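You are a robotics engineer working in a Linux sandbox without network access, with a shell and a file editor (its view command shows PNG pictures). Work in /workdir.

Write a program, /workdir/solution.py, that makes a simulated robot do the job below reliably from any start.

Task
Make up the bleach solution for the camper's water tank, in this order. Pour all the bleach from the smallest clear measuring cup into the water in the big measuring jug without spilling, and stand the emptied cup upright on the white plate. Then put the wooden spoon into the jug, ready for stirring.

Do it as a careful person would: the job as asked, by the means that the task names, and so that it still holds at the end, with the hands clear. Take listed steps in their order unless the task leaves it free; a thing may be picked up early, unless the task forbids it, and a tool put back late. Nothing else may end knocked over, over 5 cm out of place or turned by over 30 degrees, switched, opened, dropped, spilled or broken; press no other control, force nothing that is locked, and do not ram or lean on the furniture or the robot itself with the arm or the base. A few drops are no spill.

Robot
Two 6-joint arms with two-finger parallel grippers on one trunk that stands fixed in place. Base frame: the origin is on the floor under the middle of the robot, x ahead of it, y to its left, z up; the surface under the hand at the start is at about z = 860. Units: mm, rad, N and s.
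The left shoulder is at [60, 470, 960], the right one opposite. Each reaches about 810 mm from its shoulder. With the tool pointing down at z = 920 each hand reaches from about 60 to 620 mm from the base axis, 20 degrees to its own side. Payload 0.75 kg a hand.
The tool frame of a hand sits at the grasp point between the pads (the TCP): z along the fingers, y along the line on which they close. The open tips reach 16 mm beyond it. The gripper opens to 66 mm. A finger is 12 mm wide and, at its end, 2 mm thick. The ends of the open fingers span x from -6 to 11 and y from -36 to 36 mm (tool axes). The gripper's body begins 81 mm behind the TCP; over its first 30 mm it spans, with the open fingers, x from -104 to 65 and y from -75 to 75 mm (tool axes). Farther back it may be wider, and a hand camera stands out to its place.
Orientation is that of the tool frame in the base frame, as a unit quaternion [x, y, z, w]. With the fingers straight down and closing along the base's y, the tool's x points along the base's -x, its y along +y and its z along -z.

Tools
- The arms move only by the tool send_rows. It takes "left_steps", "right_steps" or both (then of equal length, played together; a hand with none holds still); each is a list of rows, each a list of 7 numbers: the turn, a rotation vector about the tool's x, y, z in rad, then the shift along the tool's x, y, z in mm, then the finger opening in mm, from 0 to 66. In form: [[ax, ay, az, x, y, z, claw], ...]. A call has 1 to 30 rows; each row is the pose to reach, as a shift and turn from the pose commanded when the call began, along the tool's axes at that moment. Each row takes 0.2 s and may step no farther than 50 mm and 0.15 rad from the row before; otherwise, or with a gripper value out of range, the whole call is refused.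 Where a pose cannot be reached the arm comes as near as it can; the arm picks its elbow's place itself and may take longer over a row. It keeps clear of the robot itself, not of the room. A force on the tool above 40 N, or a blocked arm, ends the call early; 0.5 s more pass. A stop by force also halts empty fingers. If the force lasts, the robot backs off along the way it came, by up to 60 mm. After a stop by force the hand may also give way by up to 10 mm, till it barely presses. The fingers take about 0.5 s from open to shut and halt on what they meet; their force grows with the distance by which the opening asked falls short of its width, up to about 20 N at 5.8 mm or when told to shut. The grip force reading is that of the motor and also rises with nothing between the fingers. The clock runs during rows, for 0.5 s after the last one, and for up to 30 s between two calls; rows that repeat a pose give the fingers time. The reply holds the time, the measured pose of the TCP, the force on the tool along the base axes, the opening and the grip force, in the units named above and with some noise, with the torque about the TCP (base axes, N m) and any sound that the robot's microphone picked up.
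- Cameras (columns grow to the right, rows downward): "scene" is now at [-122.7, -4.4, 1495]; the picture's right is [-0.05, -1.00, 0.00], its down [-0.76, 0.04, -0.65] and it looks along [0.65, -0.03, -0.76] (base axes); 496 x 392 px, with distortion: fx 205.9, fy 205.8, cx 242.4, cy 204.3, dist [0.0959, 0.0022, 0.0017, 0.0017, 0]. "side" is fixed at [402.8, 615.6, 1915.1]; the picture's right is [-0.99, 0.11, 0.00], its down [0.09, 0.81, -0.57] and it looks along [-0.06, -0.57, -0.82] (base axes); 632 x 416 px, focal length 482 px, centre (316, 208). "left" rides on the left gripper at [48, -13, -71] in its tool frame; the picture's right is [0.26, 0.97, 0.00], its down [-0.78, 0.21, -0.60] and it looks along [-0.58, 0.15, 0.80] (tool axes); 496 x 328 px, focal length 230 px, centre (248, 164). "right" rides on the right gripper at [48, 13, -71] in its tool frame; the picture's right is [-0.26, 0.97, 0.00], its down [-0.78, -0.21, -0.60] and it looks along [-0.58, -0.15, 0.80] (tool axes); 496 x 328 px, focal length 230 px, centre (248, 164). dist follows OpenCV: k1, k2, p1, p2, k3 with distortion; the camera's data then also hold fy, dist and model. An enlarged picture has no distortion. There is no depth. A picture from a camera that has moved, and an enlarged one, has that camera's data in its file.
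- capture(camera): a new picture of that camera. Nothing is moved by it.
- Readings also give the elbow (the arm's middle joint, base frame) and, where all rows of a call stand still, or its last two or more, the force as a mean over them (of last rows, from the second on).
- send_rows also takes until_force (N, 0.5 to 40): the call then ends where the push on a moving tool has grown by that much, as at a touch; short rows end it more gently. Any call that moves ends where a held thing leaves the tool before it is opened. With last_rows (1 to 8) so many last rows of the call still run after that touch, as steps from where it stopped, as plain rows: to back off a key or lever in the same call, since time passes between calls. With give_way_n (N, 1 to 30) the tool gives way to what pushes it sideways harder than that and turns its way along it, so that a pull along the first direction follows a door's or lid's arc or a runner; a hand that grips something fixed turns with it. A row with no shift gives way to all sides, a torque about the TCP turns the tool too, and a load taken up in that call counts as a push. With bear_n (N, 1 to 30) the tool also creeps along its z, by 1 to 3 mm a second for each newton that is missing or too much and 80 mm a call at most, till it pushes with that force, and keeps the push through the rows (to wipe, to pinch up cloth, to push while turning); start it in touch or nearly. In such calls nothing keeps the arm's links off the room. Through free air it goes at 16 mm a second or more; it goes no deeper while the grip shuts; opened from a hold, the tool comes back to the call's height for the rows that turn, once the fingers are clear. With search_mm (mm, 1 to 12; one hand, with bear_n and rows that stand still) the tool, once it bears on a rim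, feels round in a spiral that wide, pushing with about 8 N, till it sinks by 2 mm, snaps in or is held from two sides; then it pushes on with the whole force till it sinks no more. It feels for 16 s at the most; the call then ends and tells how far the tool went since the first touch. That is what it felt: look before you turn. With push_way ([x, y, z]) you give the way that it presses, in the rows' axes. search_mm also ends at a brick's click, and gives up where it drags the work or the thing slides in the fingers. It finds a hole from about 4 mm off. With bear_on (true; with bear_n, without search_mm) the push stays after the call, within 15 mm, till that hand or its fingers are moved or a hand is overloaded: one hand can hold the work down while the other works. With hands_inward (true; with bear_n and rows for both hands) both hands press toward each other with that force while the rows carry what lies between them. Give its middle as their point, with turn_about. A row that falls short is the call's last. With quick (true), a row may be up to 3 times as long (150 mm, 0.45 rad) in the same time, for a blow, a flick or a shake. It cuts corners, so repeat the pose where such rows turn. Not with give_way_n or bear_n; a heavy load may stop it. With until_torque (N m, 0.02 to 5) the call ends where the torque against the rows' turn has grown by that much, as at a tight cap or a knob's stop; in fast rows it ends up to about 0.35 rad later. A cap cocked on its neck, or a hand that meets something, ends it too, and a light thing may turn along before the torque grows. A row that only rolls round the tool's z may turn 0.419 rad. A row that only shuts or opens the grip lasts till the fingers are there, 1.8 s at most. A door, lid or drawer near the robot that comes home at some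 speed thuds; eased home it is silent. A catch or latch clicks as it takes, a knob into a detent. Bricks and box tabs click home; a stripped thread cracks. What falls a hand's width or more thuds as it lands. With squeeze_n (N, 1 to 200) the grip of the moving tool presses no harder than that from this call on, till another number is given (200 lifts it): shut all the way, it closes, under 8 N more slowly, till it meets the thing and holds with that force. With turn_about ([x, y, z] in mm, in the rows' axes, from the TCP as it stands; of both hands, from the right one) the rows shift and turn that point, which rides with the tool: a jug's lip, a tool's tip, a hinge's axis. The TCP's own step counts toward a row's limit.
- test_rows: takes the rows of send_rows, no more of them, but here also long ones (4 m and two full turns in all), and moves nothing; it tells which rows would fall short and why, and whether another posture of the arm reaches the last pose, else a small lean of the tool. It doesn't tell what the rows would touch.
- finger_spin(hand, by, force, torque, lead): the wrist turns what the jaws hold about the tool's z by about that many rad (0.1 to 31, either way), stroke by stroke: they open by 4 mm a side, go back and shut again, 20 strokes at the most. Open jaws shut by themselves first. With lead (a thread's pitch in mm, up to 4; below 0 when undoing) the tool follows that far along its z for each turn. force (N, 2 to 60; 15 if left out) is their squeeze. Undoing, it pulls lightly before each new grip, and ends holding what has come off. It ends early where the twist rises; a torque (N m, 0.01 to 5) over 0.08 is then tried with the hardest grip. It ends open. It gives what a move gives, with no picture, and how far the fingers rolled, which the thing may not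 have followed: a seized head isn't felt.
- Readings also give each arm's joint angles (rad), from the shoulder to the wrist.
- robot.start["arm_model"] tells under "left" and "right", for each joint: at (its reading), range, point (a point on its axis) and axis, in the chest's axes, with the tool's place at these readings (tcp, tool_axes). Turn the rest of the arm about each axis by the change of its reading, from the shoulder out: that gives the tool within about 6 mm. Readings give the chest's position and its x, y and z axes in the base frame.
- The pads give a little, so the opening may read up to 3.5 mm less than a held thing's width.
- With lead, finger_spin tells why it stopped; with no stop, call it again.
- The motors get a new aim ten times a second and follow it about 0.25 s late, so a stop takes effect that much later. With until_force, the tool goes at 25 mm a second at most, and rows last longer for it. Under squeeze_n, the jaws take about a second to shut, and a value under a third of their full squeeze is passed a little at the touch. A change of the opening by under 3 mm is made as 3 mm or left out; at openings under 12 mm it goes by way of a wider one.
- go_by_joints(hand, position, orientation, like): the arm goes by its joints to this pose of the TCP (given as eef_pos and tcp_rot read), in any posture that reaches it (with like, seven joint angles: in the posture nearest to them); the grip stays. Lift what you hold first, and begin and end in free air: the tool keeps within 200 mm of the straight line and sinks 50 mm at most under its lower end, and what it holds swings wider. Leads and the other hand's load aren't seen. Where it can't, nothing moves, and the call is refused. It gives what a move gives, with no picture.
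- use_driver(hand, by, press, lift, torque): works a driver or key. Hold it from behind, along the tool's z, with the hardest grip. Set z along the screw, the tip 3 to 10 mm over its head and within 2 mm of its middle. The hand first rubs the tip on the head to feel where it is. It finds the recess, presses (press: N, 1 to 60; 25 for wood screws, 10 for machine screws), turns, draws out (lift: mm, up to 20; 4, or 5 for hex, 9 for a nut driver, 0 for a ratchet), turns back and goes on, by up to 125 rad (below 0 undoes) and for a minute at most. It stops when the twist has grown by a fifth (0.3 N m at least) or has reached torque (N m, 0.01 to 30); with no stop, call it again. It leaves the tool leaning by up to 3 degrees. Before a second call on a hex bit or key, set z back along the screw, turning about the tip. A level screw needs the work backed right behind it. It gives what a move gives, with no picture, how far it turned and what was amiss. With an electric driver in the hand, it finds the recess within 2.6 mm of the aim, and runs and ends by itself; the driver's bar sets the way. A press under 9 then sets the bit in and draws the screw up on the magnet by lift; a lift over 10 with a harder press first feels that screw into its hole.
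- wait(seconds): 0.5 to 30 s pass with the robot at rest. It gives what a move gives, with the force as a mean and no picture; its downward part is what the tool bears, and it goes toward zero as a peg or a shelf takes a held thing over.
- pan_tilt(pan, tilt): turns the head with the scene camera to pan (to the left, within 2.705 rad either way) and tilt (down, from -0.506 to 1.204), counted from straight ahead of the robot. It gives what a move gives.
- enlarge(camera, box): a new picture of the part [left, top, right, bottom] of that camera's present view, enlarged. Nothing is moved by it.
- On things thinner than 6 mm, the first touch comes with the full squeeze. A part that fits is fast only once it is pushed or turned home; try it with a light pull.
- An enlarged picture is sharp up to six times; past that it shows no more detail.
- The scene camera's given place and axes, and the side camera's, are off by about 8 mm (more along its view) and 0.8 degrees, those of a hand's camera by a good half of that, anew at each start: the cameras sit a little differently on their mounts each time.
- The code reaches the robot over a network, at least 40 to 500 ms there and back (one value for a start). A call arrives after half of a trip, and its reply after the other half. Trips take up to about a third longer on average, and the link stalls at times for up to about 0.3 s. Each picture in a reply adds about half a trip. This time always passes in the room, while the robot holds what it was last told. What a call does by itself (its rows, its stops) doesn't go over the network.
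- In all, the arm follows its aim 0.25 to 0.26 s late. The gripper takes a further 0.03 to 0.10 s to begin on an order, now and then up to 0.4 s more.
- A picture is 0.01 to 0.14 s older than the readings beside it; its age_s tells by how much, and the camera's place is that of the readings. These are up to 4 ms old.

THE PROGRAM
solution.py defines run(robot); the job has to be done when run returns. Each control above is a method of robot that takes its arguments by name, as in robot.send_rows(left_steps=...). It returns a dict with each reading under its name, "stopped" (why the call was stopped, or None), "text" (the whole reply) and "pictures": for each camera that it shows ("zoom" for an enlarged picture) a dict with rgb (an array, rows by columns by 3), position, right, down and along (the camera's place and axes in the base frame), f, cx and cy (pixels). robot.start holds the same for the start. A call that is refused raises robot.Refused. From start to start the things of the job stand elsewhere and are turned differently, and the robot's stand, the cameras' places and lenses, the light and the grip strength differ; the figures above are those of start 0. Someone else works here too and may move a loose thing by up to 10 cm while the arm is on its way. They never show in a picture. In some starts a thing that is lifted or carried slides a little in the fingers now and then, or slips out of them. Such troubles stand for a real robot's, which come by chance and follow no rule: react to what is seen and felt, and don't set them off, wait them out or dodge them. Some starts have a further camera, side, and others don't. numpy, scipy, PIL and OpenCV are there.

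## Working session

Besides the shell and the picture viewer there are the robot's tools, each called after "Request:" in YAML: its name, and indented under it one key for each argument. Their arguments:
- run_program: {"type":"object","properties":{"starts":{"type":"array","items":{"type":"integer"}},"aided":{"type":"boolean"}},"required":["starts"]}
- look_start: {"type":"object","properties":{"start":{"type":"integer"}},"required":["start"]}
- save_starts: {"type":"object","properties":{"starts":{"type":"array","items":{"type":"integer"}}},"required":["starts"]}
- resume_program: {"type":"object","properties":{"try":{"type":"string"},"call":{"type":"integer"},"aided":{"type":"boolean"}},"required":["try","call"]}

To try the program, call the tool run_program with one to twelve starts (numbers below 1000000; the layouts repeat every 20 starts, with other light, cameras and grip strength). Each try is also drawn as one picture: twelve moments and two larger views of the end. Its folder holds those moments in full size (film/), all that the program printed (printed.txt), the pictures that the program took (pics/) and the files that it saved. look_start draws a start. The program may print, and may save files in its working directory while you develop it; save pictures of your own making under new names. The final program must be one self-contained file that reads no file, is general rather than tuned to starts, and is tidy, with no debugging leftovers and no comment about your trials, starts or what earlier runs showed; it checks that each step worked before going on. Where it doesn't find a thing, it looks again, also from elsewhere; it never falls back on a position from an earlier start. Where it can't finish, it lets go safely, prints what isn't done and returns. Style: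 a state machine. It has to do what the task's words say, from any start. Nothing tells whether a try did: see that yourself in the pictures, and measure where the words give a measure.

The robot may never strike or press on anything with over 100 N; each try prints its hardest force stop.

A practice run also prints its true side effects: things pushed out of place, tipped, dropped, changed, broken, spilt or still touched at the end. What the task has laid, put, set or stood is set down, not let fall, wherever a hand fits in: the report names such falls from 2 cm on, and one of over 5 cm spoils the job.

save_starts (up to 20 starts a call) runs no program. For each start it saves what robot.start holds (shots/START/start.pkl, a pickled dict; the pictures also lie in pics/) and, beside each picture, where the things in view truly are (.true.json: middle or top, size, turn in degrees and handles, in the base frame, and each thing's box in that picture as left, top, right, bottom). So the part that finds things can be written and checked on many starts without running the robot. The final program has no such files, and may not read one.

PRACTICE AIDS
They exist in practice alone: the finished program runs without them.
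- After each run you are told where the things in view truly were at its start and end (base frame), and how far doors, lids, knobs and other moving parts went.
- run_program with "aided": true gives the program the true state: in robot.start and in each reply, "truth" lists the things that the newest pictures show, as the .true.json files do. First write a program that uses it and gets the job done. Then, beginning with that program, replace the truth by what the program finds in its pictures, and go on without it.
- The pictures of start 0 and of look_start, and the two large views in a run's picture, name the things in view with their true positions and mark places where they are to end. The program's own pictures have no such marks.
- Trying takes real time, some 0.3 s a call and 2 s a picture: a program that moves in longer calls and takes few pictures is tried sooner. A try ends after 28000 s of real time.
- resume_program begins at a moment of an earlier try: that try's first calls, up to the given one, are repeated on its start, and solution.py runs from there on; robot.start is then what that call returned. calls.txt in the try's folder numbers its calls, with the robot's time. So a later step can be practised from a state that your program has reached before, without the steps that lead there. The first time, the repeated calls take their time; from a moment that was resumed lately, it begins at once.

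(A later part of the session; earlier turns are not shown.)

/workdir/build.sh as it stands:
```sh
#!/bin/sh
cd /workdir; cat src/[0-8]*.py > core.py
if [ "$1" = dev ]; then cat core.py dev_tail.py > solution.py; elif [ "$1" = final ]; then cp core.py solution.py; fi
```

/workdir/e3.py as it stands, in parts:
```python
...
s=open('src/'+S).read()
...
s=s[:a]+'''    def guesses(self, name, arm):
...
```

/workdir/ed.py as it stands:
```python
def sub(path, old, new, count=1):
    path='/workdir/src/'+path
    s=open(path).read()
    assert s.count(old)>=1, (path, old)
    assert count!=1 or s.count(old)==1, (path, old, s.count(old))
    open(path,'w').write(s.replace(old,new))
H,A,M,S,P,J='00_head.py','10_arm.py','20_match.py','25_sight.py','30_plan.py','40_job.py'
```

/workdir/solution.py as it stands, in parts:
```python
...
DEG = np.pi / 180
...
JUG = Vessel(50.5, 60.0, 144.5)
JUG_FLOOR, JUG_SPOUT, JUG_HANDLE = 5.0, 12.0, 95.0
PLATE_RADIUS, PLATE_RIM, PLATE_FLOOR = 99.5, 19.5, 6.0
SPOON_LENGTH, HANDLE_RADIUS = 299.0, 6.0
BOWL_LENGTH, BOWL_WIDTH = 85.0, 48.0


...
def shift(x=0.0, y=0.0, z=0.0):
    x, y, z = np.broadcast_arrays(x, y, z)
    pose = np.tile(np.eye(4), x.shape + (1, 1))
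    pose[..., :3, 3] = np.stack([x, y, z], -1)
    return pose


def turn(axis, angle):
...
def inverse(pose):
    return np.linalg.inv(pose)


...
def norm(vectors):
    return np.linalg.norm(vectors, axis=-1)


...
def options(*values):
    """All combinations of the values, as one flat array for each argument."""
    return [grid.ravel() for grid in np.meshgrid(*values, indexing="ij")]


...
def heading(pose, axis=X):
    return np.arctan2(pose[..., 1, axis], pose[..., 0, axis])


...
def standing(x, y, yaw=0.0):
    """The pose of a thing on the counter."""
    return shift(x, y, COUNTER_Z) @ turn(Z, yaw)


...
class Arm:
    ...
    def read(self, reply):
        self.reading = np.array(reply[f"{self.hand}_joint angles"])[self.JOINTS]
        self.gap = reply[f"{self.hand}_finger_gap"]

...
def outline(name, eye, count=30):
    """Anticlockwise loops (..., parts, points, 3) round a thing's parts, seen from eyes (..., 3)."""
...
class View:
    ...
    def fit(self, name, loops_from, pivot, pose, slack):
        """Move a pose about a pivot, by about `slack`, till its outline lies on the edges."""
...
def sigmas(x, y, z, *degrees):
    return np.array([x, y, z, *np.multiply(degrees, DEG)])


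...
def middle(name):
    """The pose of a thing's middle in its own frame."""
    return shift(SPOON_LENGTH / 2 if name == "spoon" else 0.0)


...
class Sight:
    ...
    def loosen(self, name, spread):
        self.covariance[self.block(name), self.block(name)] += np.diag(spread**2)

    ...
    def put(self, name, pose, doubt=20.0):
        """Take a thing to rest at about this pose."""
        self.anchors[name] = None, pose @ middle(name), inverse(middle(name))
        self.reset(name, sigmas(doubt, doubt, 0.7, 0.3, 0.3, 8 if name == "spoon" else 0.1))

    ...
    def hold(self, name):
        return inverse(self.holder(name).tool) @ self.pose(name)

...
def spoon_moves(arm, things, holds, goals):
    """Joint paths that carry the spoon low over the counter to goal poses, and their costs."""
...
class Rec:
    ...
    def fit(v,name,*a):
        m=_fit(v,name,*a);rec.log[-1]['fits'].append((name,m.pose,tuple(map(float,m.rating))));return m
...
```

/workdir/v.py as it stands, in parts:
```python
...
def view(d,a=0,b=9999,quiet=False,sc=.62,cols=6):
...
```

```bash
cd /workdir && ./build.sh final && awk 'length>120{print FILENAME": "FNR": "length": "$0}' solution.py; python -m pyflakes solution.py 2>&1 | head; python - <<'EOF'
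import ast,re
src=open('/workdir/solution.py').read();t=ast.parse(src)
names=set()
for n in ast.walk(t):
    if isinstance(n,(ast.FunctionDef,ast.ClassDef)): names.add(n.name)
for n in t.body:
    if isinstance(n,ast.Assign):
        for x in ast.walk(n.targets[0]):
            if isinstance(x,ast.Name): names.add(x.id)
    if isinstance(n,(ast.Import,ast.ImportFrom)):
        for a in n.names: names.add(a.asname or a.name)
print('unused:',[n for n in sorted(names) if len(re.findall(r'\b'+n+r'\b',src))<2])
print(re.findall(r'.*(?:open\(|pickle|imwrite|truth|trial|start \d).*',src))
print(len(src.splitlines()),'lines')
EOF
grep -n "print(" solution.py; grep -n -B2 -A2 "^# ------" solution.py | head -50
```

```text
solution.py: 707: 125:         slid, angle, off = options(np.arange(-48, 49, 6), DEG * np.arange(-36, 37, 2), [0] if arm else np.arange(-30, 31, 6))
solution.py: 710: 127:         return shift(*np.outer(across / norm(across), off)) @ pivot @ turn(Y, angle) @ shift(slid) @ inverse(pivot) @ pose, 5.0
solution.py: 754: 127:             self.loosen(name, sigmas(1.5, 0, 0.7, 0, 1.5, 0) if holder else sigmas(0.7, 0.7, 0, 0, 0, 0.3 * (name == "spoon")))
solution.py: 778: 121:             self.put(name, shift(z=PLATE_FLOOR * on_plate) @ standing(x, y, heading(pose)) @ inverse(middle(name)), 40.0)
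solution.py: 824: 122:             match = view.fit(name, lambda eye: outline(name, eye), pose @ middle("spoon"), pose, sigmas(4, 3, 3, 1, 2, 2))
solution.py: 953: 124:         DEG * np.arange(-45, 46, 9), [-1, 1], DEG * np.array([0, 7, 13]), DEG * np.array([3, 11, 19, 27]), [0, 10, 19, 27]))
solution.py: 1327: 123:         paths, costs = spoon_moves(arm, {**self.things, "spoon": self.origin}, self.sight.hold("spoon")[None], place[None])
python3.13: No module named pyflakes
unused: ['BOWL_LENGTH', 'BOWL_WIDTH', 'JUG_HANDLE']
[]
1553 lines
1209:                print(f"Setback in {state.__name__}: {setback}.")
1225:            print("Done: the bleach is in the jug, the cup is on the plate and the spoon is in the jug.")
1249:            print(f"The {' and the '.join(self.lacking())} cannot be found.")
1386:                print(f"The {arm.hand} hand could not be cleared: {setback}.")
1387:        print("Not done:", "; ".join(step.words for step in self.to_do))
37-
38-
39:# ---------------------------------------------------------------------------- geometry
40-
41-def shift(x=0.0, y=0.0, z=0.0):
--
117-
118-
119:# ---------------------------------------------------------------------------- the arms
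120-
121-def hand_balls(gap):
--
295-
296-
297:# ---------------------------------------------------------------------------- outlines in pictures
298-
299-def cone(start, end, foot, rim, stretch=1.0):
--
471-
472-
473:# ---------------------------------------------------------------------------- sight
474-
475-SEEN, MOVED, MISSING, HIDDEN = "seen", "moved", "missing", "hidden"
--
828-        return False
829-
830:# ---------------------------------------------------------------------------- planning
831-# Every planner lists many ways to do its step and gives the one that costs least.
832-
--
1161-    return shift(arm.shoulder[X] + 240, arm.shoulder[Y], COUNTER_Z + 320) @ aimed(0.0, np.pi / 2)
1162-
1163:# ---------------------------------------------------------------------------- the job
1164-
1165-Step = namedtuple("Step", "state thing target words")
```

```bash
cd /workdir && cat > /tmp/e.py <<'EOF'
import sys; sys.path.insert(0,'/workdir')
from ed import *
sub(H,'JUG_FLOOR, JUG_SPOUT, JUG_HANDLE = 5.0, 12.0, 95.0','JUG_FLOOR, JUG_SPOUT = 5.0, 12.0')
sub(H,'BOWL_LENGTH, BOWL_WIDTH = 85.0, 48.0\n','')
sub(S,'''        slid, angle, off = options(np.arange(-48, 49, 6), DEG * np.arange(-36, 37, 2), [0] if arm else np.arange(-30, 31, 6))
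''','''        slid, angle, off = options(np.arange(-48, 49, 6), DEG * np.arange(-36, 37, 2),
                                   [0] if arm else np.arange(-30, 31, 6))
''')
sub(S,'''        return shift(*np.outer(across / norm(across), off)) @ pivot @ turn(Y, angle) @ shift(slid) @ inverse(pivot) @ pose, 5.0
''','''        aside = shift(*np.outer(across / norm(across), off))
        return aside @ pivot @ turn(Y, angle) @ shift(slid) @ inverse(pivot) @ pose, 5.0
''')
sub(S,'''            self.loosen(name, sigmas(1.5, 0, 0.7, 0, 1.5, 0) if holder else sigmas(0.7, 0.7, 0, 0, 0, 0.3 * (name == "spoon")))
''','''            at_rest = sigmas(0.7, 0.7, 0, 0, 0, 0.3 * (name == "spoon"))
            self.loosen(name, sigmas(1.5, 0, 0.7, 0, 1.5, 0) if holder else at_rest)
''')
sub(S,'''            self.put(name, shift(z=PLATE_FLOOR * on_plate) @ standing(x, y, heading(pose)) @ inverse(middle(name)), 40.0)
''','''            resting = standing(x, y, heading(pose)) @ inverse(middle(name))
            self.put(name, shift(z=PLATE_FLOOR * on_plate) @ resting, 40.0)
''')
sub(S,'''            match = view.fit(name, lambda eye: outline(name, eye), pose @ middle("spoon"), pose, sigmas(4, 3, 3, 1, 2, 2))
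''','''            match = view.fit(name, lambda eye: outline(name, eye), pose @ middle("spoon"), pose,
                             sigmas(4, 3, 3, 1, 2, 2))
''')
sub(P,'''        DEG * np.arange(-45, 46, 9), [-1, 1], DEG * np.array([0, 7, 13]), DEG * np.array([3, 11, 19, 27]), [0, 10, 19, 27]))
''','''        DEG * np.arange(-45, 46, 9), [-1, 1], DEG * np.array([0, 7, 13]),
        DEG * np.array([3, 11, 19, 27]), [0, 10, 19, 27]))
''')
sub(J,'''        paths, costs = spoon_moves(arm, {**self.things, "spoon": self.origin}, self.sight.hold("spoon")[None], place[None])
''','''        before = {**self.things, "spoon": self.origin}
        paths, costs = spoon_moves(arm, before, self.sight.hold("spoon")[None], place[None])
''')
for f in (P,J):
    p='/workdir/src/'+f; s=open(p).read(); open(p,'w').write('\n\n'+s.lstrip('\n'))
EOF
python /tmp/e.py && ./build.sh final && awk 'length>120{print FNR}' solution.py; python -c "import solution" && grep -n -B3 "^# ------" solution.py | tail -12; tail -4 solution.py; md5sum solution.py
```

```text
471-
472:# ---------------------------------------------------------------------------- sight
--
832-        return False
833-
834-
835:# ---------------------------------------------------------------------------- planning
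--
1167-    return shift(arm.shoulder[X] + 240, arm.shoulder[Y], COUNTER_Z + 320) @ aimed(0.0, np.pi / 2)
1168-
1169-
1170:# ---------------------------------------------------------------------------- the job


def run(robot):
    Job(robot).run()
1856799c884ef3dd9406b2e7f9439ca8  solution.py
```

Request:
run_program:
  starts: [200,221,242,263,284,305,326,347,368,389]
  aided: false

```text
start 200: the program ran to its end; ended at 130 s after 76 calls; force stops 0; side effects: none; picture: runs/021_start200/film.png
truly, at the start (base frame, mm): small measuring cup middle [387.0, -285.0, 891.0], turned -151.0 degrees; measuring jug middle [438.0, -99.0, 932.0], turned 75.0 degrees; side plate middle [480.0, -435.0, 870.0], turned -90.0 degrees; wooden spoon middle [415.0, 174.0, 868.0], turned -76.0 degrees; outer sink cupboard door turn button middle [297.0, 551.0, 777.0], turned to 0.0 degrees (shut 0.0, open 90.0); inner sink cupboard door turn button middle [297.0, 379.0, 777.0], turned to 0.0 degrees (shut 0.0, open 90.0); tank cupboard door turn button middle [296.0, -306.0, 777.0], turned to 0.0 degrees (shut 0.0, open 90.0)
truly, at the end (base frame, mm): small measuring cup middle [481.0, -434.0, 897.0], turned -171.0 degrees; measuring jug middle [438.0, -99.0, 932.0], turned 75.0 degrees; side plate middle [480.0, -435.0, 870.0], turned -90.0 degrees; wooden spoon middle [431.0, -74.0, 989.0], turned -95.0 degrees; sponge middle [380.0, -650.0, 876.0]; outer sink cupboard door turn button middle [297.0, 551.0, 777.0], turned to 0.0 degrees (shut 0.0, open 90.0); inner sink cupboard door turn button middle [297.0, 379.0, 777.0], turned to 0.0 degrees (shut 0.0, open 90.0); tank cupboard door turn button middle [296.0, -306.0, 777.0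], turned to 0.0 degrees (shut 0.0, open 90.0)
truly, parts that move: outer sink cupboard door turn button turns from 0 (shut) to 90 (open) degrees: 0 at the start, 0 to 0 on the way, 0 at the end; inner sink cupboard door turn button turns from 0 (shut) to 90 (open) degrees: 0 at the start, 0 to 0 on the way, 0 at the end; tank cupboard door turn button turns from 0 (shut) to 90 (open) degrees: 0 at the start, 0 to 0 on the way, 0 at the end; pump cupboard door turn button turns from 0 (shut) to 90 (open) degrees: 0 at the start, 0 to 0 on the way, 0 at the end; dial turns from 0 (shut) to 355 (open) degrees: 0 at the start, 0 to 0 on the way, 0 at the end
Done: the bleach is in the jug, the cup is on the plate and the spoon is in the jug.

start 221: the program ran to its end; ended at 158 s after 77 calls; force stops 0; side effects: none; picture: runs/021_start221/film.png
truly, at the start (base frame, mm): small measuring cup middle [506.0, -199.0, 891.0], turned 95.0 degrees; measuring jug middle [576.0, 34.0, 932.0], turned 173.0 degrees; side plate middle [579.0, -362.0, 870.0], turned 165.0 degrees; wooden spoon middle [500.0, 317.0, 868.0], turned -49.0 degrees; sponge middle [430.0, -600.0, 876.0]; inner sink cupboard door turn button middle [347.0, 429.0, 777.0], turned to 0.0 degrees (shut 0.0, open 90.0); outer sink cupboard door turn button middle [347.0, 601.0, 777.0], turned to 0.0 degrees (shut 0.0, open 90.0); tank cupboard door turn button middle [347.0, -256.0, 777.0], turned to 0.0 degrees (shut 0.0, open 90.0)
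truly, at the end (base frame, mm): small measuring cup middle [577.0, -360.0, 897.0], turned 131.0 degrees; measuring jug middle [575.0, 34.0, 932.0], turned 173.0 degrees; side plate middle [579.0, -362.0, 870.0], turned 165.0 degrees; wooden spoon middle [563.0, 60.0, 989.0], turned -37.0 degrees; sponge middle [430.0, -600.0, 876.0]; inner sink cupboard door turn button middle [347.0, 429.0, 777.0], turned to 0.0 degrees (shut 0.0, open 90.0); outer sink cupboard door turn button middle [347.0, 601.0, 777.0], turned to 0.0 degrees (shut 0.0, open 90.0)
truly, parts that move: inner sink cupboard door turn button turns from 0 (shut) to 90 (open) degrees: 0 at the start, 0 to 0 on the way, 0 at the end; outer sink cupboard door turn button turns from 0 (shut) to 90 (open) degrees: 0 at the start, 0 to 0 on the way, 0 at the end; tank cupboard door turn button turns from 0 (shut) to 90 (open) degrees: 0 at the start, 0 to 0 on the way, 0 at the end; pump cupboard door turn button turns from 0 (shut) to 90 (open) degrees: 0 at the start, 0 to 0 on the way, 0 at the end; tank test button slides from 0 (shut) to 4 (open) mm: -0 at the start, -0 to -0 on the way, -0 at the end; battery switch turns from 0 (shut) to 90 (open) degrees: 90 at the start, 90 to 90 on the way, 90 at the end; water pump switch turns from 0 (shut) to 50 (open) degrees: -0 at the start, -0 to -0 on the way, -0 at the end; light switch turns from 0 (shut) to 50 (open) degrees: -0 at the start, -0 to -0 on the way, -0 at the end
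Done: the bleach is in the jug, the cup is on the plate and the spoon is in the jug.

start 242: the program ran to its end; ended at 166 s after 99 calls; force stops 0; side effects: none; picture: runs/021_start242/film.png
truly, at the start (base frame, mm): small measuring cup middle [543.0, -135.0, 891.0], turned -172.0 degrees; measuring jug middle [572.0, 10.0, 932.0], turned 108.0 degrees; side plate middle [416.0, -290.0, 870.0], turned -98.0 degrees; wooden spoon middle [500.0, 244.0, 868.0], turned -5.0 degrees; sponge middle [430.0, -600.0, 876.0]; inner sink cupboard door turn button middle [347.0, 429.0, 777.0], turned to 0.0 degrees (shut 0.0, open 90.0); outer sink cupboard door turn button middle [347.0, 601.0, 777.0], turned to 0.0 degrees (shut 0.0, open 90.0); tank cupboard door turn button middle [347.0, -256.0, 777.0], turned to 0.0 degrees (shut 0.0, open 90.0)
truly, at the end (base frame, mm): small measuring cup middle [417.0, -290.0, 897.0], turned -125.0 degrees; measuring jug middle [572.0, 10.0, 932.0], turned 108.0 degrees; side plate middle [416.0, -290.0, 870.0], turned -98.0 degrees; wooden spoon middle [552.0, 28.0, 989.0], turned -40.0 degrees; sponge middle [430.0, -600.0, 876.0]; inner sink cupboard door turn button middle [347.0, 429.0, 777.0], turned to 0.0 degrees (shut 0.0, open 90.0); outer sink cupboard door turn button middle [347.0, 601.0, 777.0], turned to 0.0 degrees (shut 0.0, open 90.0)
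truly, parts that move: inner sink cupboard door turn button turns from 0 (shut) to 90 (open) degrees: 0 at the start, 0 to 0 on the way, 0 at the end; outer sink cupboard door turn button turns from 0 (shut) to 90 (open) degrees: 0 at the start, 0 to 0 on the way, 0 at the end; tank cupboard door turn button turns from 0 (shut) to 90 (open) degrees: 0 at the start, 0 to 0 on the way, 0 at the end; pump cupboard door turn button turns from 0 (shut) to 90 (open) degrees: 0 at the start, 0 to 0 on the way, 0 at the end; tank test button slides from 0 (shut) to 4 (open) mm: -0 at the start, -0 to -0 on the way, -0 at the end; light switch turns from 0 (shut) to 50 (open) degrees: -0 at the start, -0 to -0 on the way, -0 at the end; water pump switch turns from 0 (shut) to 50 (open) degrees: -0 at the start, -0 to -0 on the way, -0 at the end; battery switch turns from 0 (shut) to 90 (open) degrees: 90 at the start, 90 to 90 on the way, 90 at the end
Setback in take_spoon: the spoon has moved.
Done: the bleach is in the jug, the cup is on the plate and the spoon is in the jug.

start 263: the program ran to its end; ended at 126 s after 77 calls; force stops 0; side effects: none; picture: runs/021_start263/film.png
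truly, at the start (base frame, mm): small measuring cup middle [447.0, -65.0, 891.0], turned 60.0 degrees; measuring jug middle [460.0, 93.0, 932.0], turned -70.0 degrees; side plate middle [341.0, -347.0, 870.0], turned 36.0 degrees; wooden spoon middle [370.0, 293.0, 868.0], turned 173.0 degrees; sponge middle [330.0, -600.0, 876.0]; inner sink cupboard door turn button middle [247.0, 429.0, 777.0], turned to 0.0 degrees (shut 0.0, open 90.0); funnel middle [590.0, -580.0, 922.0], turned -70.0 degrees; outer sink cupboard door turn button middle [247.0, 601.0, 777.0], turned to 0.0 degrees (shut 0.0, open 90.0); tank cupboard door turn button middle [247.0, -256.0, 777.0], turned to 0.0 degrees (shut 0.0, open 90.0)
truly, at the end (base frame, mm): small measuring cup middle [342.0, -346.0, 897.0], turned 123.0 degrees; measuring jug middle [460.0, 93.0, 932.0], turned -70.0 degrees; side plate middle [341.0, -347.0, 870.0], turned 36.0 degrees; wooden spoon middle [418.0, 94.0, 988.0], turned 24.0 degrees; sponge middle [330.0, -600.0, 876.0]; inner sink cupboard door turn button middle [247.0, 429.0, 777.0], turned to 0.0 degrees (shut 0.0, open 90.0); funnel middle [590.0, -580.0, 922.0], turned -70.0 degrees; outer sink cupboard door turn button middle [247.0, 601.0, 777.0], turned to 0.0 degrees (shut 0.0, open 90.0)
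truly, parts that move: inner sink cupboard door turn button turns from 0 (shut) to 90 (open) degrees: 0 at the start, 0 to 0 on the way, 0 at the end; outer sink cupboard door turn button turns from 0 (shut) to 90 (open) degrees: 0 at the start, 0 to 0 on the way, 0 at the end; tank cupboard door turn button turns from 0 (shut) to 90 (open) degrees: 0 at the start, 0 to 0 on the way, 0 at the end; pump cupboard door turn button turns from 0 (shut) to 90 (open) degrees: 0 at the start, 0 to 0 on the way, 0 at the end; water pump switch turns from 0 (shut) to 50 (open) degrees: -0 at the start, -0 to -0 on the way, -0 at the end; light switch turns from 0 (shut) to 50 (open) degrees: -0 at the start, -0 to -0 on the way, -0 at the end; battery switch turns from 0 (shut) to 90 (open) degrees: 90 at the start, 90 to 90 on the way, 90 at the end; tank test button slides from 0 (shut) to 4 (open) mm: -0 at the start, -0 to -0 on the way, -0 at the end
Done: the bleach is in the jug, the cup is on the plate and the spoon is in the jug.

start 284: the program ran to its end; ended at 166 s after 108 calls; force stops 0; side effects: none; picture: runs/021_start284/film.png
truly, at the start (base frame, mm): small measuring cup middle [620.0, -90.0, 891.0], turned -117.0 degrees; measuring jug middle [493.0, 116.0, 932.0], turned 102.0 degrees; side plate middle [608.0, -350.0, 870.0], turned 93.0 degrees; wooden spoon middle [577.0, 300.0, 868.0], turned -19.0 degrees; sponge middle [480.0, -600.0, 876.0]; inner sink cupboard door turn button middle [397.0, 429.0, 777.0], turned to 0.0 degrees (shut 0.0, open 90.0); outer sink cupboard door turn button middle [397.0, 601.0, 777.0], turned to 0.0 degrees (shut 0.0, open 90.0); tank cupboard door turn button middle [397.0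, -256.0, 777.0], turned to 0.0 degrees (shut 0.0, open 90.0)
truly, at the end (base frame, mm): small measuring cup middle [613.0, -353.0, 897.0], turned -100.0 degrees; measuring jug middle [493.0, 116.0, 932.0], turned 103.0 degrees; side plate middle [608.0, -351.0, 870.0], turned 93.0 degrees; wooden spoon middle [464.0, 78.0, 992.0], turned 40.0 degrees; sponge middle [480.0, -600.0, 876.0]; inner sink cupboard door turn button middle [397.0, 429.0, 777.0], turned to 0.0 degrees (shut 0.0, open 90.0); outer sink cupboard door turn button middle [397.0, 601.0, 777.0], turned to 0.0 degrees (shut 0.0, open 90.0)
truly, parts that move: inner sink cupboard door turn button turns from 0 (shut) to 90 (open) degrees: 0 at the start, 0 to 0 on the way, 0 at the end; outer sink cupboard door turn button turns from 0 (shut) to 90 (open) degrees: 0 at the start, 0 to 0 on the way, 0 at the end; tank cupboard door turn button turns from 0 (shut) to 90 (open) degrees: 0 at the start, 0 to 0 on the way, 0 at the end; pump cupboard door turn button turns from 0 (shut) to 90 (open) degrees: 0 at the start, 0 to 0 on the way, 0 at the end; light switch turns from 0 (shut) to 50 (open) degrees: -0 at the start, -0 to -0 on the way, -0 at the end; water pump switch turns from 0 (shut) to 50 (open) degrees: -0 at the start, -0 to -0 on the way, -0 at the end; tank test button slides from 0 (shut) to 4 (open) mm: -0 at the start, -0 to -0 on the way, -0 at the end; battery switch turns from 0 (shut) to 90 (open) degrees: 90 at the start, 90 to 90 on the way, 90 at the end
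Setback in take_spoon: the spoon has moved.
Setback in dip_spoon: the left arm was stopped: stopped in row 9 (left hand): the held thing left the tool; the commanded pose is now the measured one.
Done: the bleach is in the jug, the cup is on the plate and the spoon is in the jug.

start 305: the program ran to its end; ended at 202 s after 98 calls; force stops 0; side effects: none; picture: runs/021_start305/film.png
truly, at the start (base frame, mm): small measuring cup middle [617.0, -84.0, 891.0], turned 139.0 degrees; measuring jug middle [472.0, 2.0, 932.0], turned -87.0 degrees; side plate middle [543.0, -343.0, 870.0], turned 47.0 degrees; wooden spoon middle [635.0, 242.0, 868.0], turned 157.0 degrees; sponge middle [480.0, -600.0, 876.0]; inner sink cupboard door turn button middle [397.0, 429.0, 777.0], turned to 0.0 degrees (shut 0.0, open 90.0); outer sink cupboard door turn button middle [397.0, 601.0, 777.0], turned to 0.0 degrees (shut 0.0, open 90.0); tank cupboard door turn button middle [397.0, -256.0, 777.0], turned to 0.0 degrees (shut 0.0, open 90.0)
truly, at the end (base frame, mm): small measuring cup middle [546.0, -342.0, 897.0], turned 73.0 degrees; measuring jug middle [472.0, 2.0, 932.0], turned -87.0 degrees; side plate middle [543.0, -343.0, 870.0], turned 47.0 degrees; wooden spoon middle [459.0, 60.0, 990.0], turned -52.0 degrees; sponge middle [480.0, -600.0, 876.0]; inner sink cupboard door turn button middle [397.0, 429.0, 777.0], turned to 0.0 degrees (shut 0.0, open 90.0); outer sink cupboard door turn button middle [397.0, 601.0, 777.0], turned to 0.0 degrees (shut 0.0, open 90.0)
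truly, parts that move: inner sink cupboard door turn button turns from 0 (shut) to 90 (open) degrees: 0 at the start, 0 to 0 on the way, 0 at the end; outer sink cupboard door turn button turns from 0 (shut) to 90 (open) degrees: 0 at the start, 0 to 0 on the way, 0 at the end; tank cupboard door turn button turns from 0 (shut) to 90 (open) degrees: 0 at the start, 0 to 0 on the way, 0 at the end; pump cupboard door turn button turns from 0 (shut) to 90 (open) degrees: 0 at the start, 0 to 0 on the way, 0 at the end; tank test button slides from 0 (shut) to 4 (open) mm: -0 at the start, -0 to -0 on the way, -0 at the end; light switch turns from 0 (shut) to 50 (open) degrees: -0 at the start, -0 to -0 on the way, -0 at the end; water pump switch turns from 0 (shut) to 50 (open) degrees: -0 at the start, -0 to -0 on the way, -0 at the end; battery switch turns from 0 (shut) to 90 (open) degrees: 90 at the start, 90 to 90 on the way, 90 at the end
Done: the bleach is in the jug, the cup is on the plate and the spoon is in the jug.

start 326: the program ran to its end; ended at 130 s after 77 calls; force stops 0; side effects: none; picture: runs/021_start326/film.png
truly, at the start (base frame, mm): small measuring cup middle [380.0, -86.0, 891.0], turned 93.0 degrees; measuring jug middle [434.0, 27.0, 932.0], turned 6.0 degrees; side plate middle [458.0, -368.0, 870.0], turned -116.0 degrees; wooden spoon middle [346.0, 227.0, 868.0], turned 159.0 degrees; sponge middle [330.0, -700.0, 876.0]; outer sink cupboard door turn button middle [247.0, 501.0, 777.0], turned to 0.0 degrees (shut 0.0, open 90.0); tank cupboard door turn button middle [247.0, -356.0, 777.0], turned to 0.0 degrees (shut 0.0, open 90.0); inner sink cupboard door turn button middle [247.0, 329.0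, 777.0], turned to 0.0 degrees (shut 0.0, open 90.0); funnel middle [590.0, -680.0, 922.0], turned -70.0 degrees
truly, at the end (base frame, mm): small measuring cup middle [462.0, -369.0, 897.0], turned 55.0 degrees; measuring jug middle [434.0, 28.0, 932.0], turned 6.0 degrees; side plate middle [458.0, -368.0, 870.0], turned -116.0 degrees; wooden spoon middle [429.0, 64.0, 988.0], turned -100.0 degrees; sponge middle [330.0, -700.0, 876.0]; outer sink cupboard door turn button middle [247.0, 501.0, 777.0], turned to 0.0 degrees (shut 0.0, open 90.0); tank cupboard door turn button middle [247.0, -356.0, 777.0], turned to 0.0 degrees (shut 0.0, open 90.0); inner sink cupboard door turn button middle [247.0, 329.0, 777.0], turned to 0.0 degrees (shut 0.0, open 90.0)
truly, parts that move: outer sink cupboard door turn button turns from 0 (shut) to 90 (open) degrees: 0 at the start, 0 to 0 on the way, 0 at the end; tank cupboard door turn button turns from 0 (shut) to 90 (open) degrees: 0 at the start, 0 to 0 on the way, 0 at the end; inner sink cupboard door turn button turns from 0 (shut) to 90 (open) degrees: 0 at the start, 0 to 0 on the way, 0 at the end; pump cupboard door turn button turns from 0 (shut) to 90 (open) degrees: 0 at the start, 0 to 0 on the way, 0 at the end; battery switch turns from 0 (shut) to 90 (open) degrees: 90 at the start, 90 to 90 on the way, 90 at the end; water pump switch turns from 0 (shut) to 50 (open) degrees: -0 at the start, -0 to -0 on the way, -0 at the end; tank test button slides from 0 (shut) to 4 (open) mm: -0 at the start, -0 to -0 on the way, -0 at the end; dial turns from 0 (shut) to 355 (open) degrees: 0 at the start, 0 to 0 on the way, 0 at the end
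Done: the bleach is in the jug, the cup is on the plate and the spoon is in the jug.

start 347: the program ran to its end; ended at 149 s after 89 calls; force stops 0; side effects: none; picture: runs/021_start347/film.png
truly, at the start (base frame, mm): small measuring cup middle [451.0, -83.0, 891.0], turned -94.0 degrees; measuring jug middle [482.0, 123.0, 932.0], turned 114.0 degrees; side plate middle [428.0, -267.0, 870.0], turned 55.0 degrees; wooden spoon middle [489.0, 332.0, 868.0], turned 22.0 degrees; sponge middle [430.0, -600.0, 876.0]; inner sink cupboard door turn button middle [347.0, 429.0, 777.0], turned to 0.0 degrees (shut 0.0, open 90.0); outer sink cupboard door turn button middle [347.0, 601.0, 777.0], turned to 0.0 degrees (shut 0.0, open 90.0); tank cupboard door turn button middle [347.0, -256.0, 777.0], turned to 0.0 degrees (shut 0.0, open 90.0)
truly, at the end (base frame, mm): small measuring cup middle [429.0, -264.0, 897.0], turned -67.0 degrees; measuring jug middle [482.0, 123.0, 932.0], turned 114.0 degrees; side plate middle [428.0, -267.0, 870.0], turned 55.0 degrees; wooden spoon middle [493.0, 70.0, 988.0], turned 90.0 degrees; sponge middle [430.0, -600.0, 876.0]; inner sink cupboard door turn button middle [347.0, 429.0, 777.0], turned to 0.0 degrees (shut 0.0, open 90.0); outer sink cupboard door turn button middle [347.0, 601.0, 777.0], turned to 0.0 degrees (shut 0.0, open 90.0)
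truly, parts that move: inner sink cupboard door turn button turns from 0 (shut) to 90 (open) degrees: 0 at the start, 0 to 0 on the way, 0 at the end; outer sink cupboard door turn button turns from 0 (shut) to 90 (open) degrees: 0 at the start, 0 to 0 on the way, 0 at the end; tank cupboard door turn button turns from 0 (shut) to 90 (open) degrees: 0 at the start, 0 to 0 on the way, 0 at the end; pump cupboard door turn button turns from 0 (shut) to 90 (open) degrees: 0 at the start, 0 to 0 on the way, 0 at the end
Setback in take_spoon: the spoon has moved.
Done: the bleach is in the jug, the cup is on the plate and the spoon is in the jug.

start 368: the program ran to its end; ended at 188 s after 90 calls; force stops 0; side effects: none; picture: runs/021_start368/film.png
truly, at the start (base frame, mm): small measuring cup middle [552.0, -15.0, 891.0], turned 2.0 degrees; measuring jug middle [405.0, 75.0, 932.0], turned -115.0 degrees; side plate middle [488.0, -352.0, 870.0], turned -164.0 degrees; wooden spoon middle [530.0, 373.0, 868.0], turned 56.0 degrees; sponge middle [430.0, -600.0, 876.0]; inner sink cupboard door turn button middle [347.0, 429.0, 777.0], turned to 0.0 degrees (shut 0.0, open 90.0); outer sink cupboard door turn button middle [347.0, 601.0, 777.0], turned to 0.0 degrees (shut 0.0, open 90.0); tank cupboard door turn button middle [347.0, -256.0, 777.0], turned to 0.0 degrees (shut 0.0, open 90.0)
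truly, at the end (base frame, mm): small measuring cup middle [490.0, -351.0, 897.0], turned -65.0 degrees; measuring jug middle [405.0, 75.0, 932.0], turned -115.0 degrees; side plate middle [488.0, -352.0, 870.0], turned -164.0 degrees; wooden spoon middle [369.0, 96.0, 995.0], turned 3.0 degrees; sponge middle [430.0, -600.0, 876.0]; inner sink cupboard door turn button middle [347.0, 429.0, 777.0], turned to 0.0 degrees (shut 0.0, open 90.0); outer sink cupboard door turn button middle [347.0, 601.0, 777.0], turned to 0.0 degrees (shut 0.0, open 90.0)
truly, parts that move: inner sink cupboard door turn button turns from 0 (shut) to 90 (open) degrees: 0 at the start, 0 to 0 on the way, 0 at the end; outer sink cupboard door turn button turns from 0 (shut) to 90 (open) degrees: 0 at the start, 0 to 0 on the way, 0 at the end; tank cupboard door turn button turns from 0 (shut) to 90 (open) degrees: 0 at the start, 0 to 0 on the way, 0 at the end; pump cupboard door turn button turns from 0 (shut) to 90 (open) degrees: 0 at the start, 0 to 0 on the way, 0 at the end; light switch turns from 0 (shut) to 50 (open) degrees: -0 at the start, -0 to -0 on the way, -0 at the end; water pump switch turns from 0 (shut) to 50 (open) degrees: -0 at the start, -0 to -0 on the way, -0 at the end; tank test button slides from 0 (shut) to 4 (open) mm: -0 at the start, -0 to -0 on the way, -0 at the end; battery switch turns from 0 (shut) to 90 (open) degrees: 90 at the start, 90 to 90 on the way, 90 at the end
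Setback in take_spoon: the spoon has moved.
Done: the bleach is in the jug, the cup is on the plate and the spoon is in the jug.

start 389: the program ran to its end; ended at 187 s after 97 calls; force stops 0; side effects: none; picture: runs/021_start389/film.png
truly, at the start (base frame, mm): small measuring cup middle [571.0, -12.0, 891.0], turned 83.0 degrees; measuring jug middle [565.0, 100.0, 932.0], turned 0.0 degrees; side plate middle [566.0, -334.0, 870.0], turned 103.0 degrees; wooden spoon middle [524.0, 224.0, 868.0], turned -175.0 degrees; sponge middle [430.0, -600.0, 876.0]; inner sink cupboard door turn button middle [347.0, 429.0, 777.0], turned to 0.0 degrees (shut 0.0, open 90.0); outer sink cupboard door turn button middle [347.0, 601.0, 777.0], turned to 0.0 degrees (shut 0.0, open 90.0); tank cupboard door turn button middle [347.0, -256.0, 777.0], turned to 0.0 degrees (shut 0.0, open 90.0)
truly, at the end (base frame, mm): small measuring cup middle [566.0, -333.0, 897.0], turned 17.0 degrees; measuring jug middle [565.0, 100.0, 932.0], turned 0.0 degrees; side plate middle [566.0, -334.0, 870.0], turned 103.0 degrees; wooden spoon middle [510.0, 90.0, 989.0], turned 16.0 degrees; sponge middle [430.0, -600.0, 876.0]; inner sink cupboard door turn button middle [347.0, 429.0, 777.0], turned to 0.0 degrees (shut 0.0, open 90.0); outer sink cupboard door turn button middle [347.0, 601.0, 777.0], turned to 0.0 degrees (shut 0.0, open 90.0)
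truly, parts that move: inner sink cupboard door turn button turns from 0 (shut) to 90 (open) degrees: 0 at the start, 0 to 0 on the way, 0 at the end; outer sink cupboard door turn button turns from 0 (shut) to 90 (open) degrees: 0 at the start, 0 to 0 on the way, 0 at the end; tank cupboard door turn button turns from 0 (shut) to 90 (open) degrees: 0 at the start, 0 to 0 on the way, 0 at the end; pump cupboard door turn button turns from 0 (shut) to 90 (open) degrees: 0 at the start, 0 to 0 on the way, 0 at the end; light switch turns from 0 (shut) to 50 (open) degrees: -0 at the start, -0 to -0 on the way, -0 at the end; water pump switch turns from 0 (shut) to 50 (open) degrees: -0 at the start, -0 to -0 on the way, -0 at the end; tank test button slides from 0 (shut) to 4 (open) mm: -0 at the start, -0 to -0 on the way, -0 at the end; battery switch turns from 0 (shut) to 90 (open) degrees: 90 at the start, 90 to 90 on the way, 90 at the end
Done: the bleach is in the jug, the cup is on the plate and the spoon is in the jug.
```

```bash
cd /workdir && ls runs/021_start284 runs/021_start284/film && ls runs/021_start284/pics | head -50 | tr '\n' ' ' && cat > fm.py <<'EOF'
import sys,glob,cv2,numpy as np
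ims=[]
for d in sorted(glob.glob(f'runs/{sys.argv[1]}_*')):
    im=cv2.imread(d+'/film.png')[600:,:640][130:330,130:540].copy()
    cv2.putText(im,d[9:],(4,14),0,.5,(255,255,255),1);ims.append(im)
while len(ims)%3: ims.append(0*ims[0])
cv2.imwrite('pics/ends.png',cv2.resize(np.vstack([np.hstack(ims[i:i+3]) for i in range(0,len(ims),3)]),None,fx=1.3,fy=1.3))
EOF
python fm.py 021
```

```text
runs/021_start284:
calls.txt
film
film.png
pics
printed.txt
solution.py

runs/021_start284/film:
00_0s.png
01_11s.png
02_26s.png
03_42s.png
04_56s.png
05_68s.png
06_84s.png
07_97s.png
08_108s.png
09_133s.png
10_156s.png
11_166s.png
000_left.json 000_left.png 000_right.json 000_right.png 000_scene.json 000_scene.png 000_side.json 000_side.png 002_scene.json 002_scene.png 005_zoom.json 005_zoom.png 006_zoom.json 006_zoom.png 009_zoom.json 009_zoom.png 011_zoom.json 011_zoom.png 014_zoom.json 014_zoom.png 016_zoom.json 016_zoom.png 018_zoom.json 018_zoom.png 021_zoom.json 021_zoom.png 022_zoom.json 022_zoom.png 025_zoom.json 025_zoom.png 027_zoom.json 027_zoom.png 030_zoom.json 030_zoom.png 031_zoom.json 031_zoom.png 032_zoom.json 032_zoom.png 035_zoom.json 035_zoom.png 037_zoom.json 037_zoom.png 043_zoom.json 043_zoom.png 044_zoom.json 044_zoom.png 047_zoom.json 047_zoom.png 048_zoom.json 048_zoom.png 
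```

View /workdir/runs/021_start284/film.png

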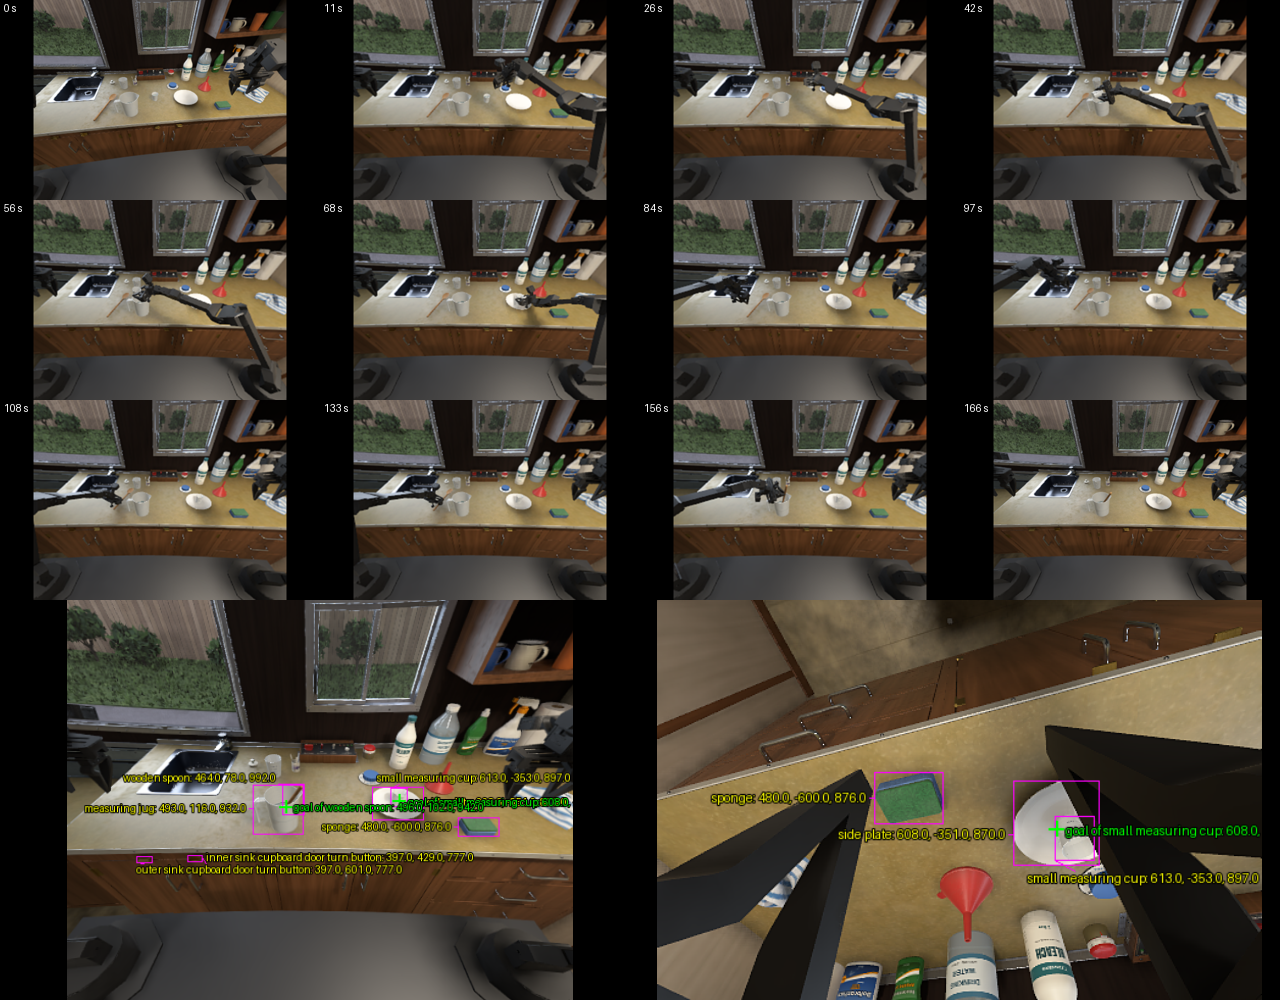

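```bash
cd /workdir && cat > fm.py <<'EOF'
import sys,glob,cv2,numpy as np
rows=[]
for d in sorted(glob.glob(f'runs/{sys.argv[1]}_*')):
    calls=[l.split() for l in open(d+'/calls.txt')]
    w=[int(c[0]) for c in calls if c[-1]=='wait'][0]
    Z=sorted(glob.glob(d+'/pics/*_zoom.png'));n=lambda p:int(p.split('/')[-1][:3])
    sel=[[p for p in Z if n(p)<w][-1],Z[-2],Z[-1]]
    r=np.hstack([cv2.resize(cv2.imread(p),(300,210),interpolation=cv2.INTER_AREA) for p in sel])
    cv2.putText(r,d[9:],(4,14),0,.5,(0,255,255),1);rows.append(r)
if len(rows)%2: rows.append(0*rows[0])
cv2.imwrite('pics/ends.png',np.vstack([np.hstack(rows[i:i+2]) for i in range(0,len(rows),2)]))
EOF
python fm.py 021
```

```text
(no output)
```

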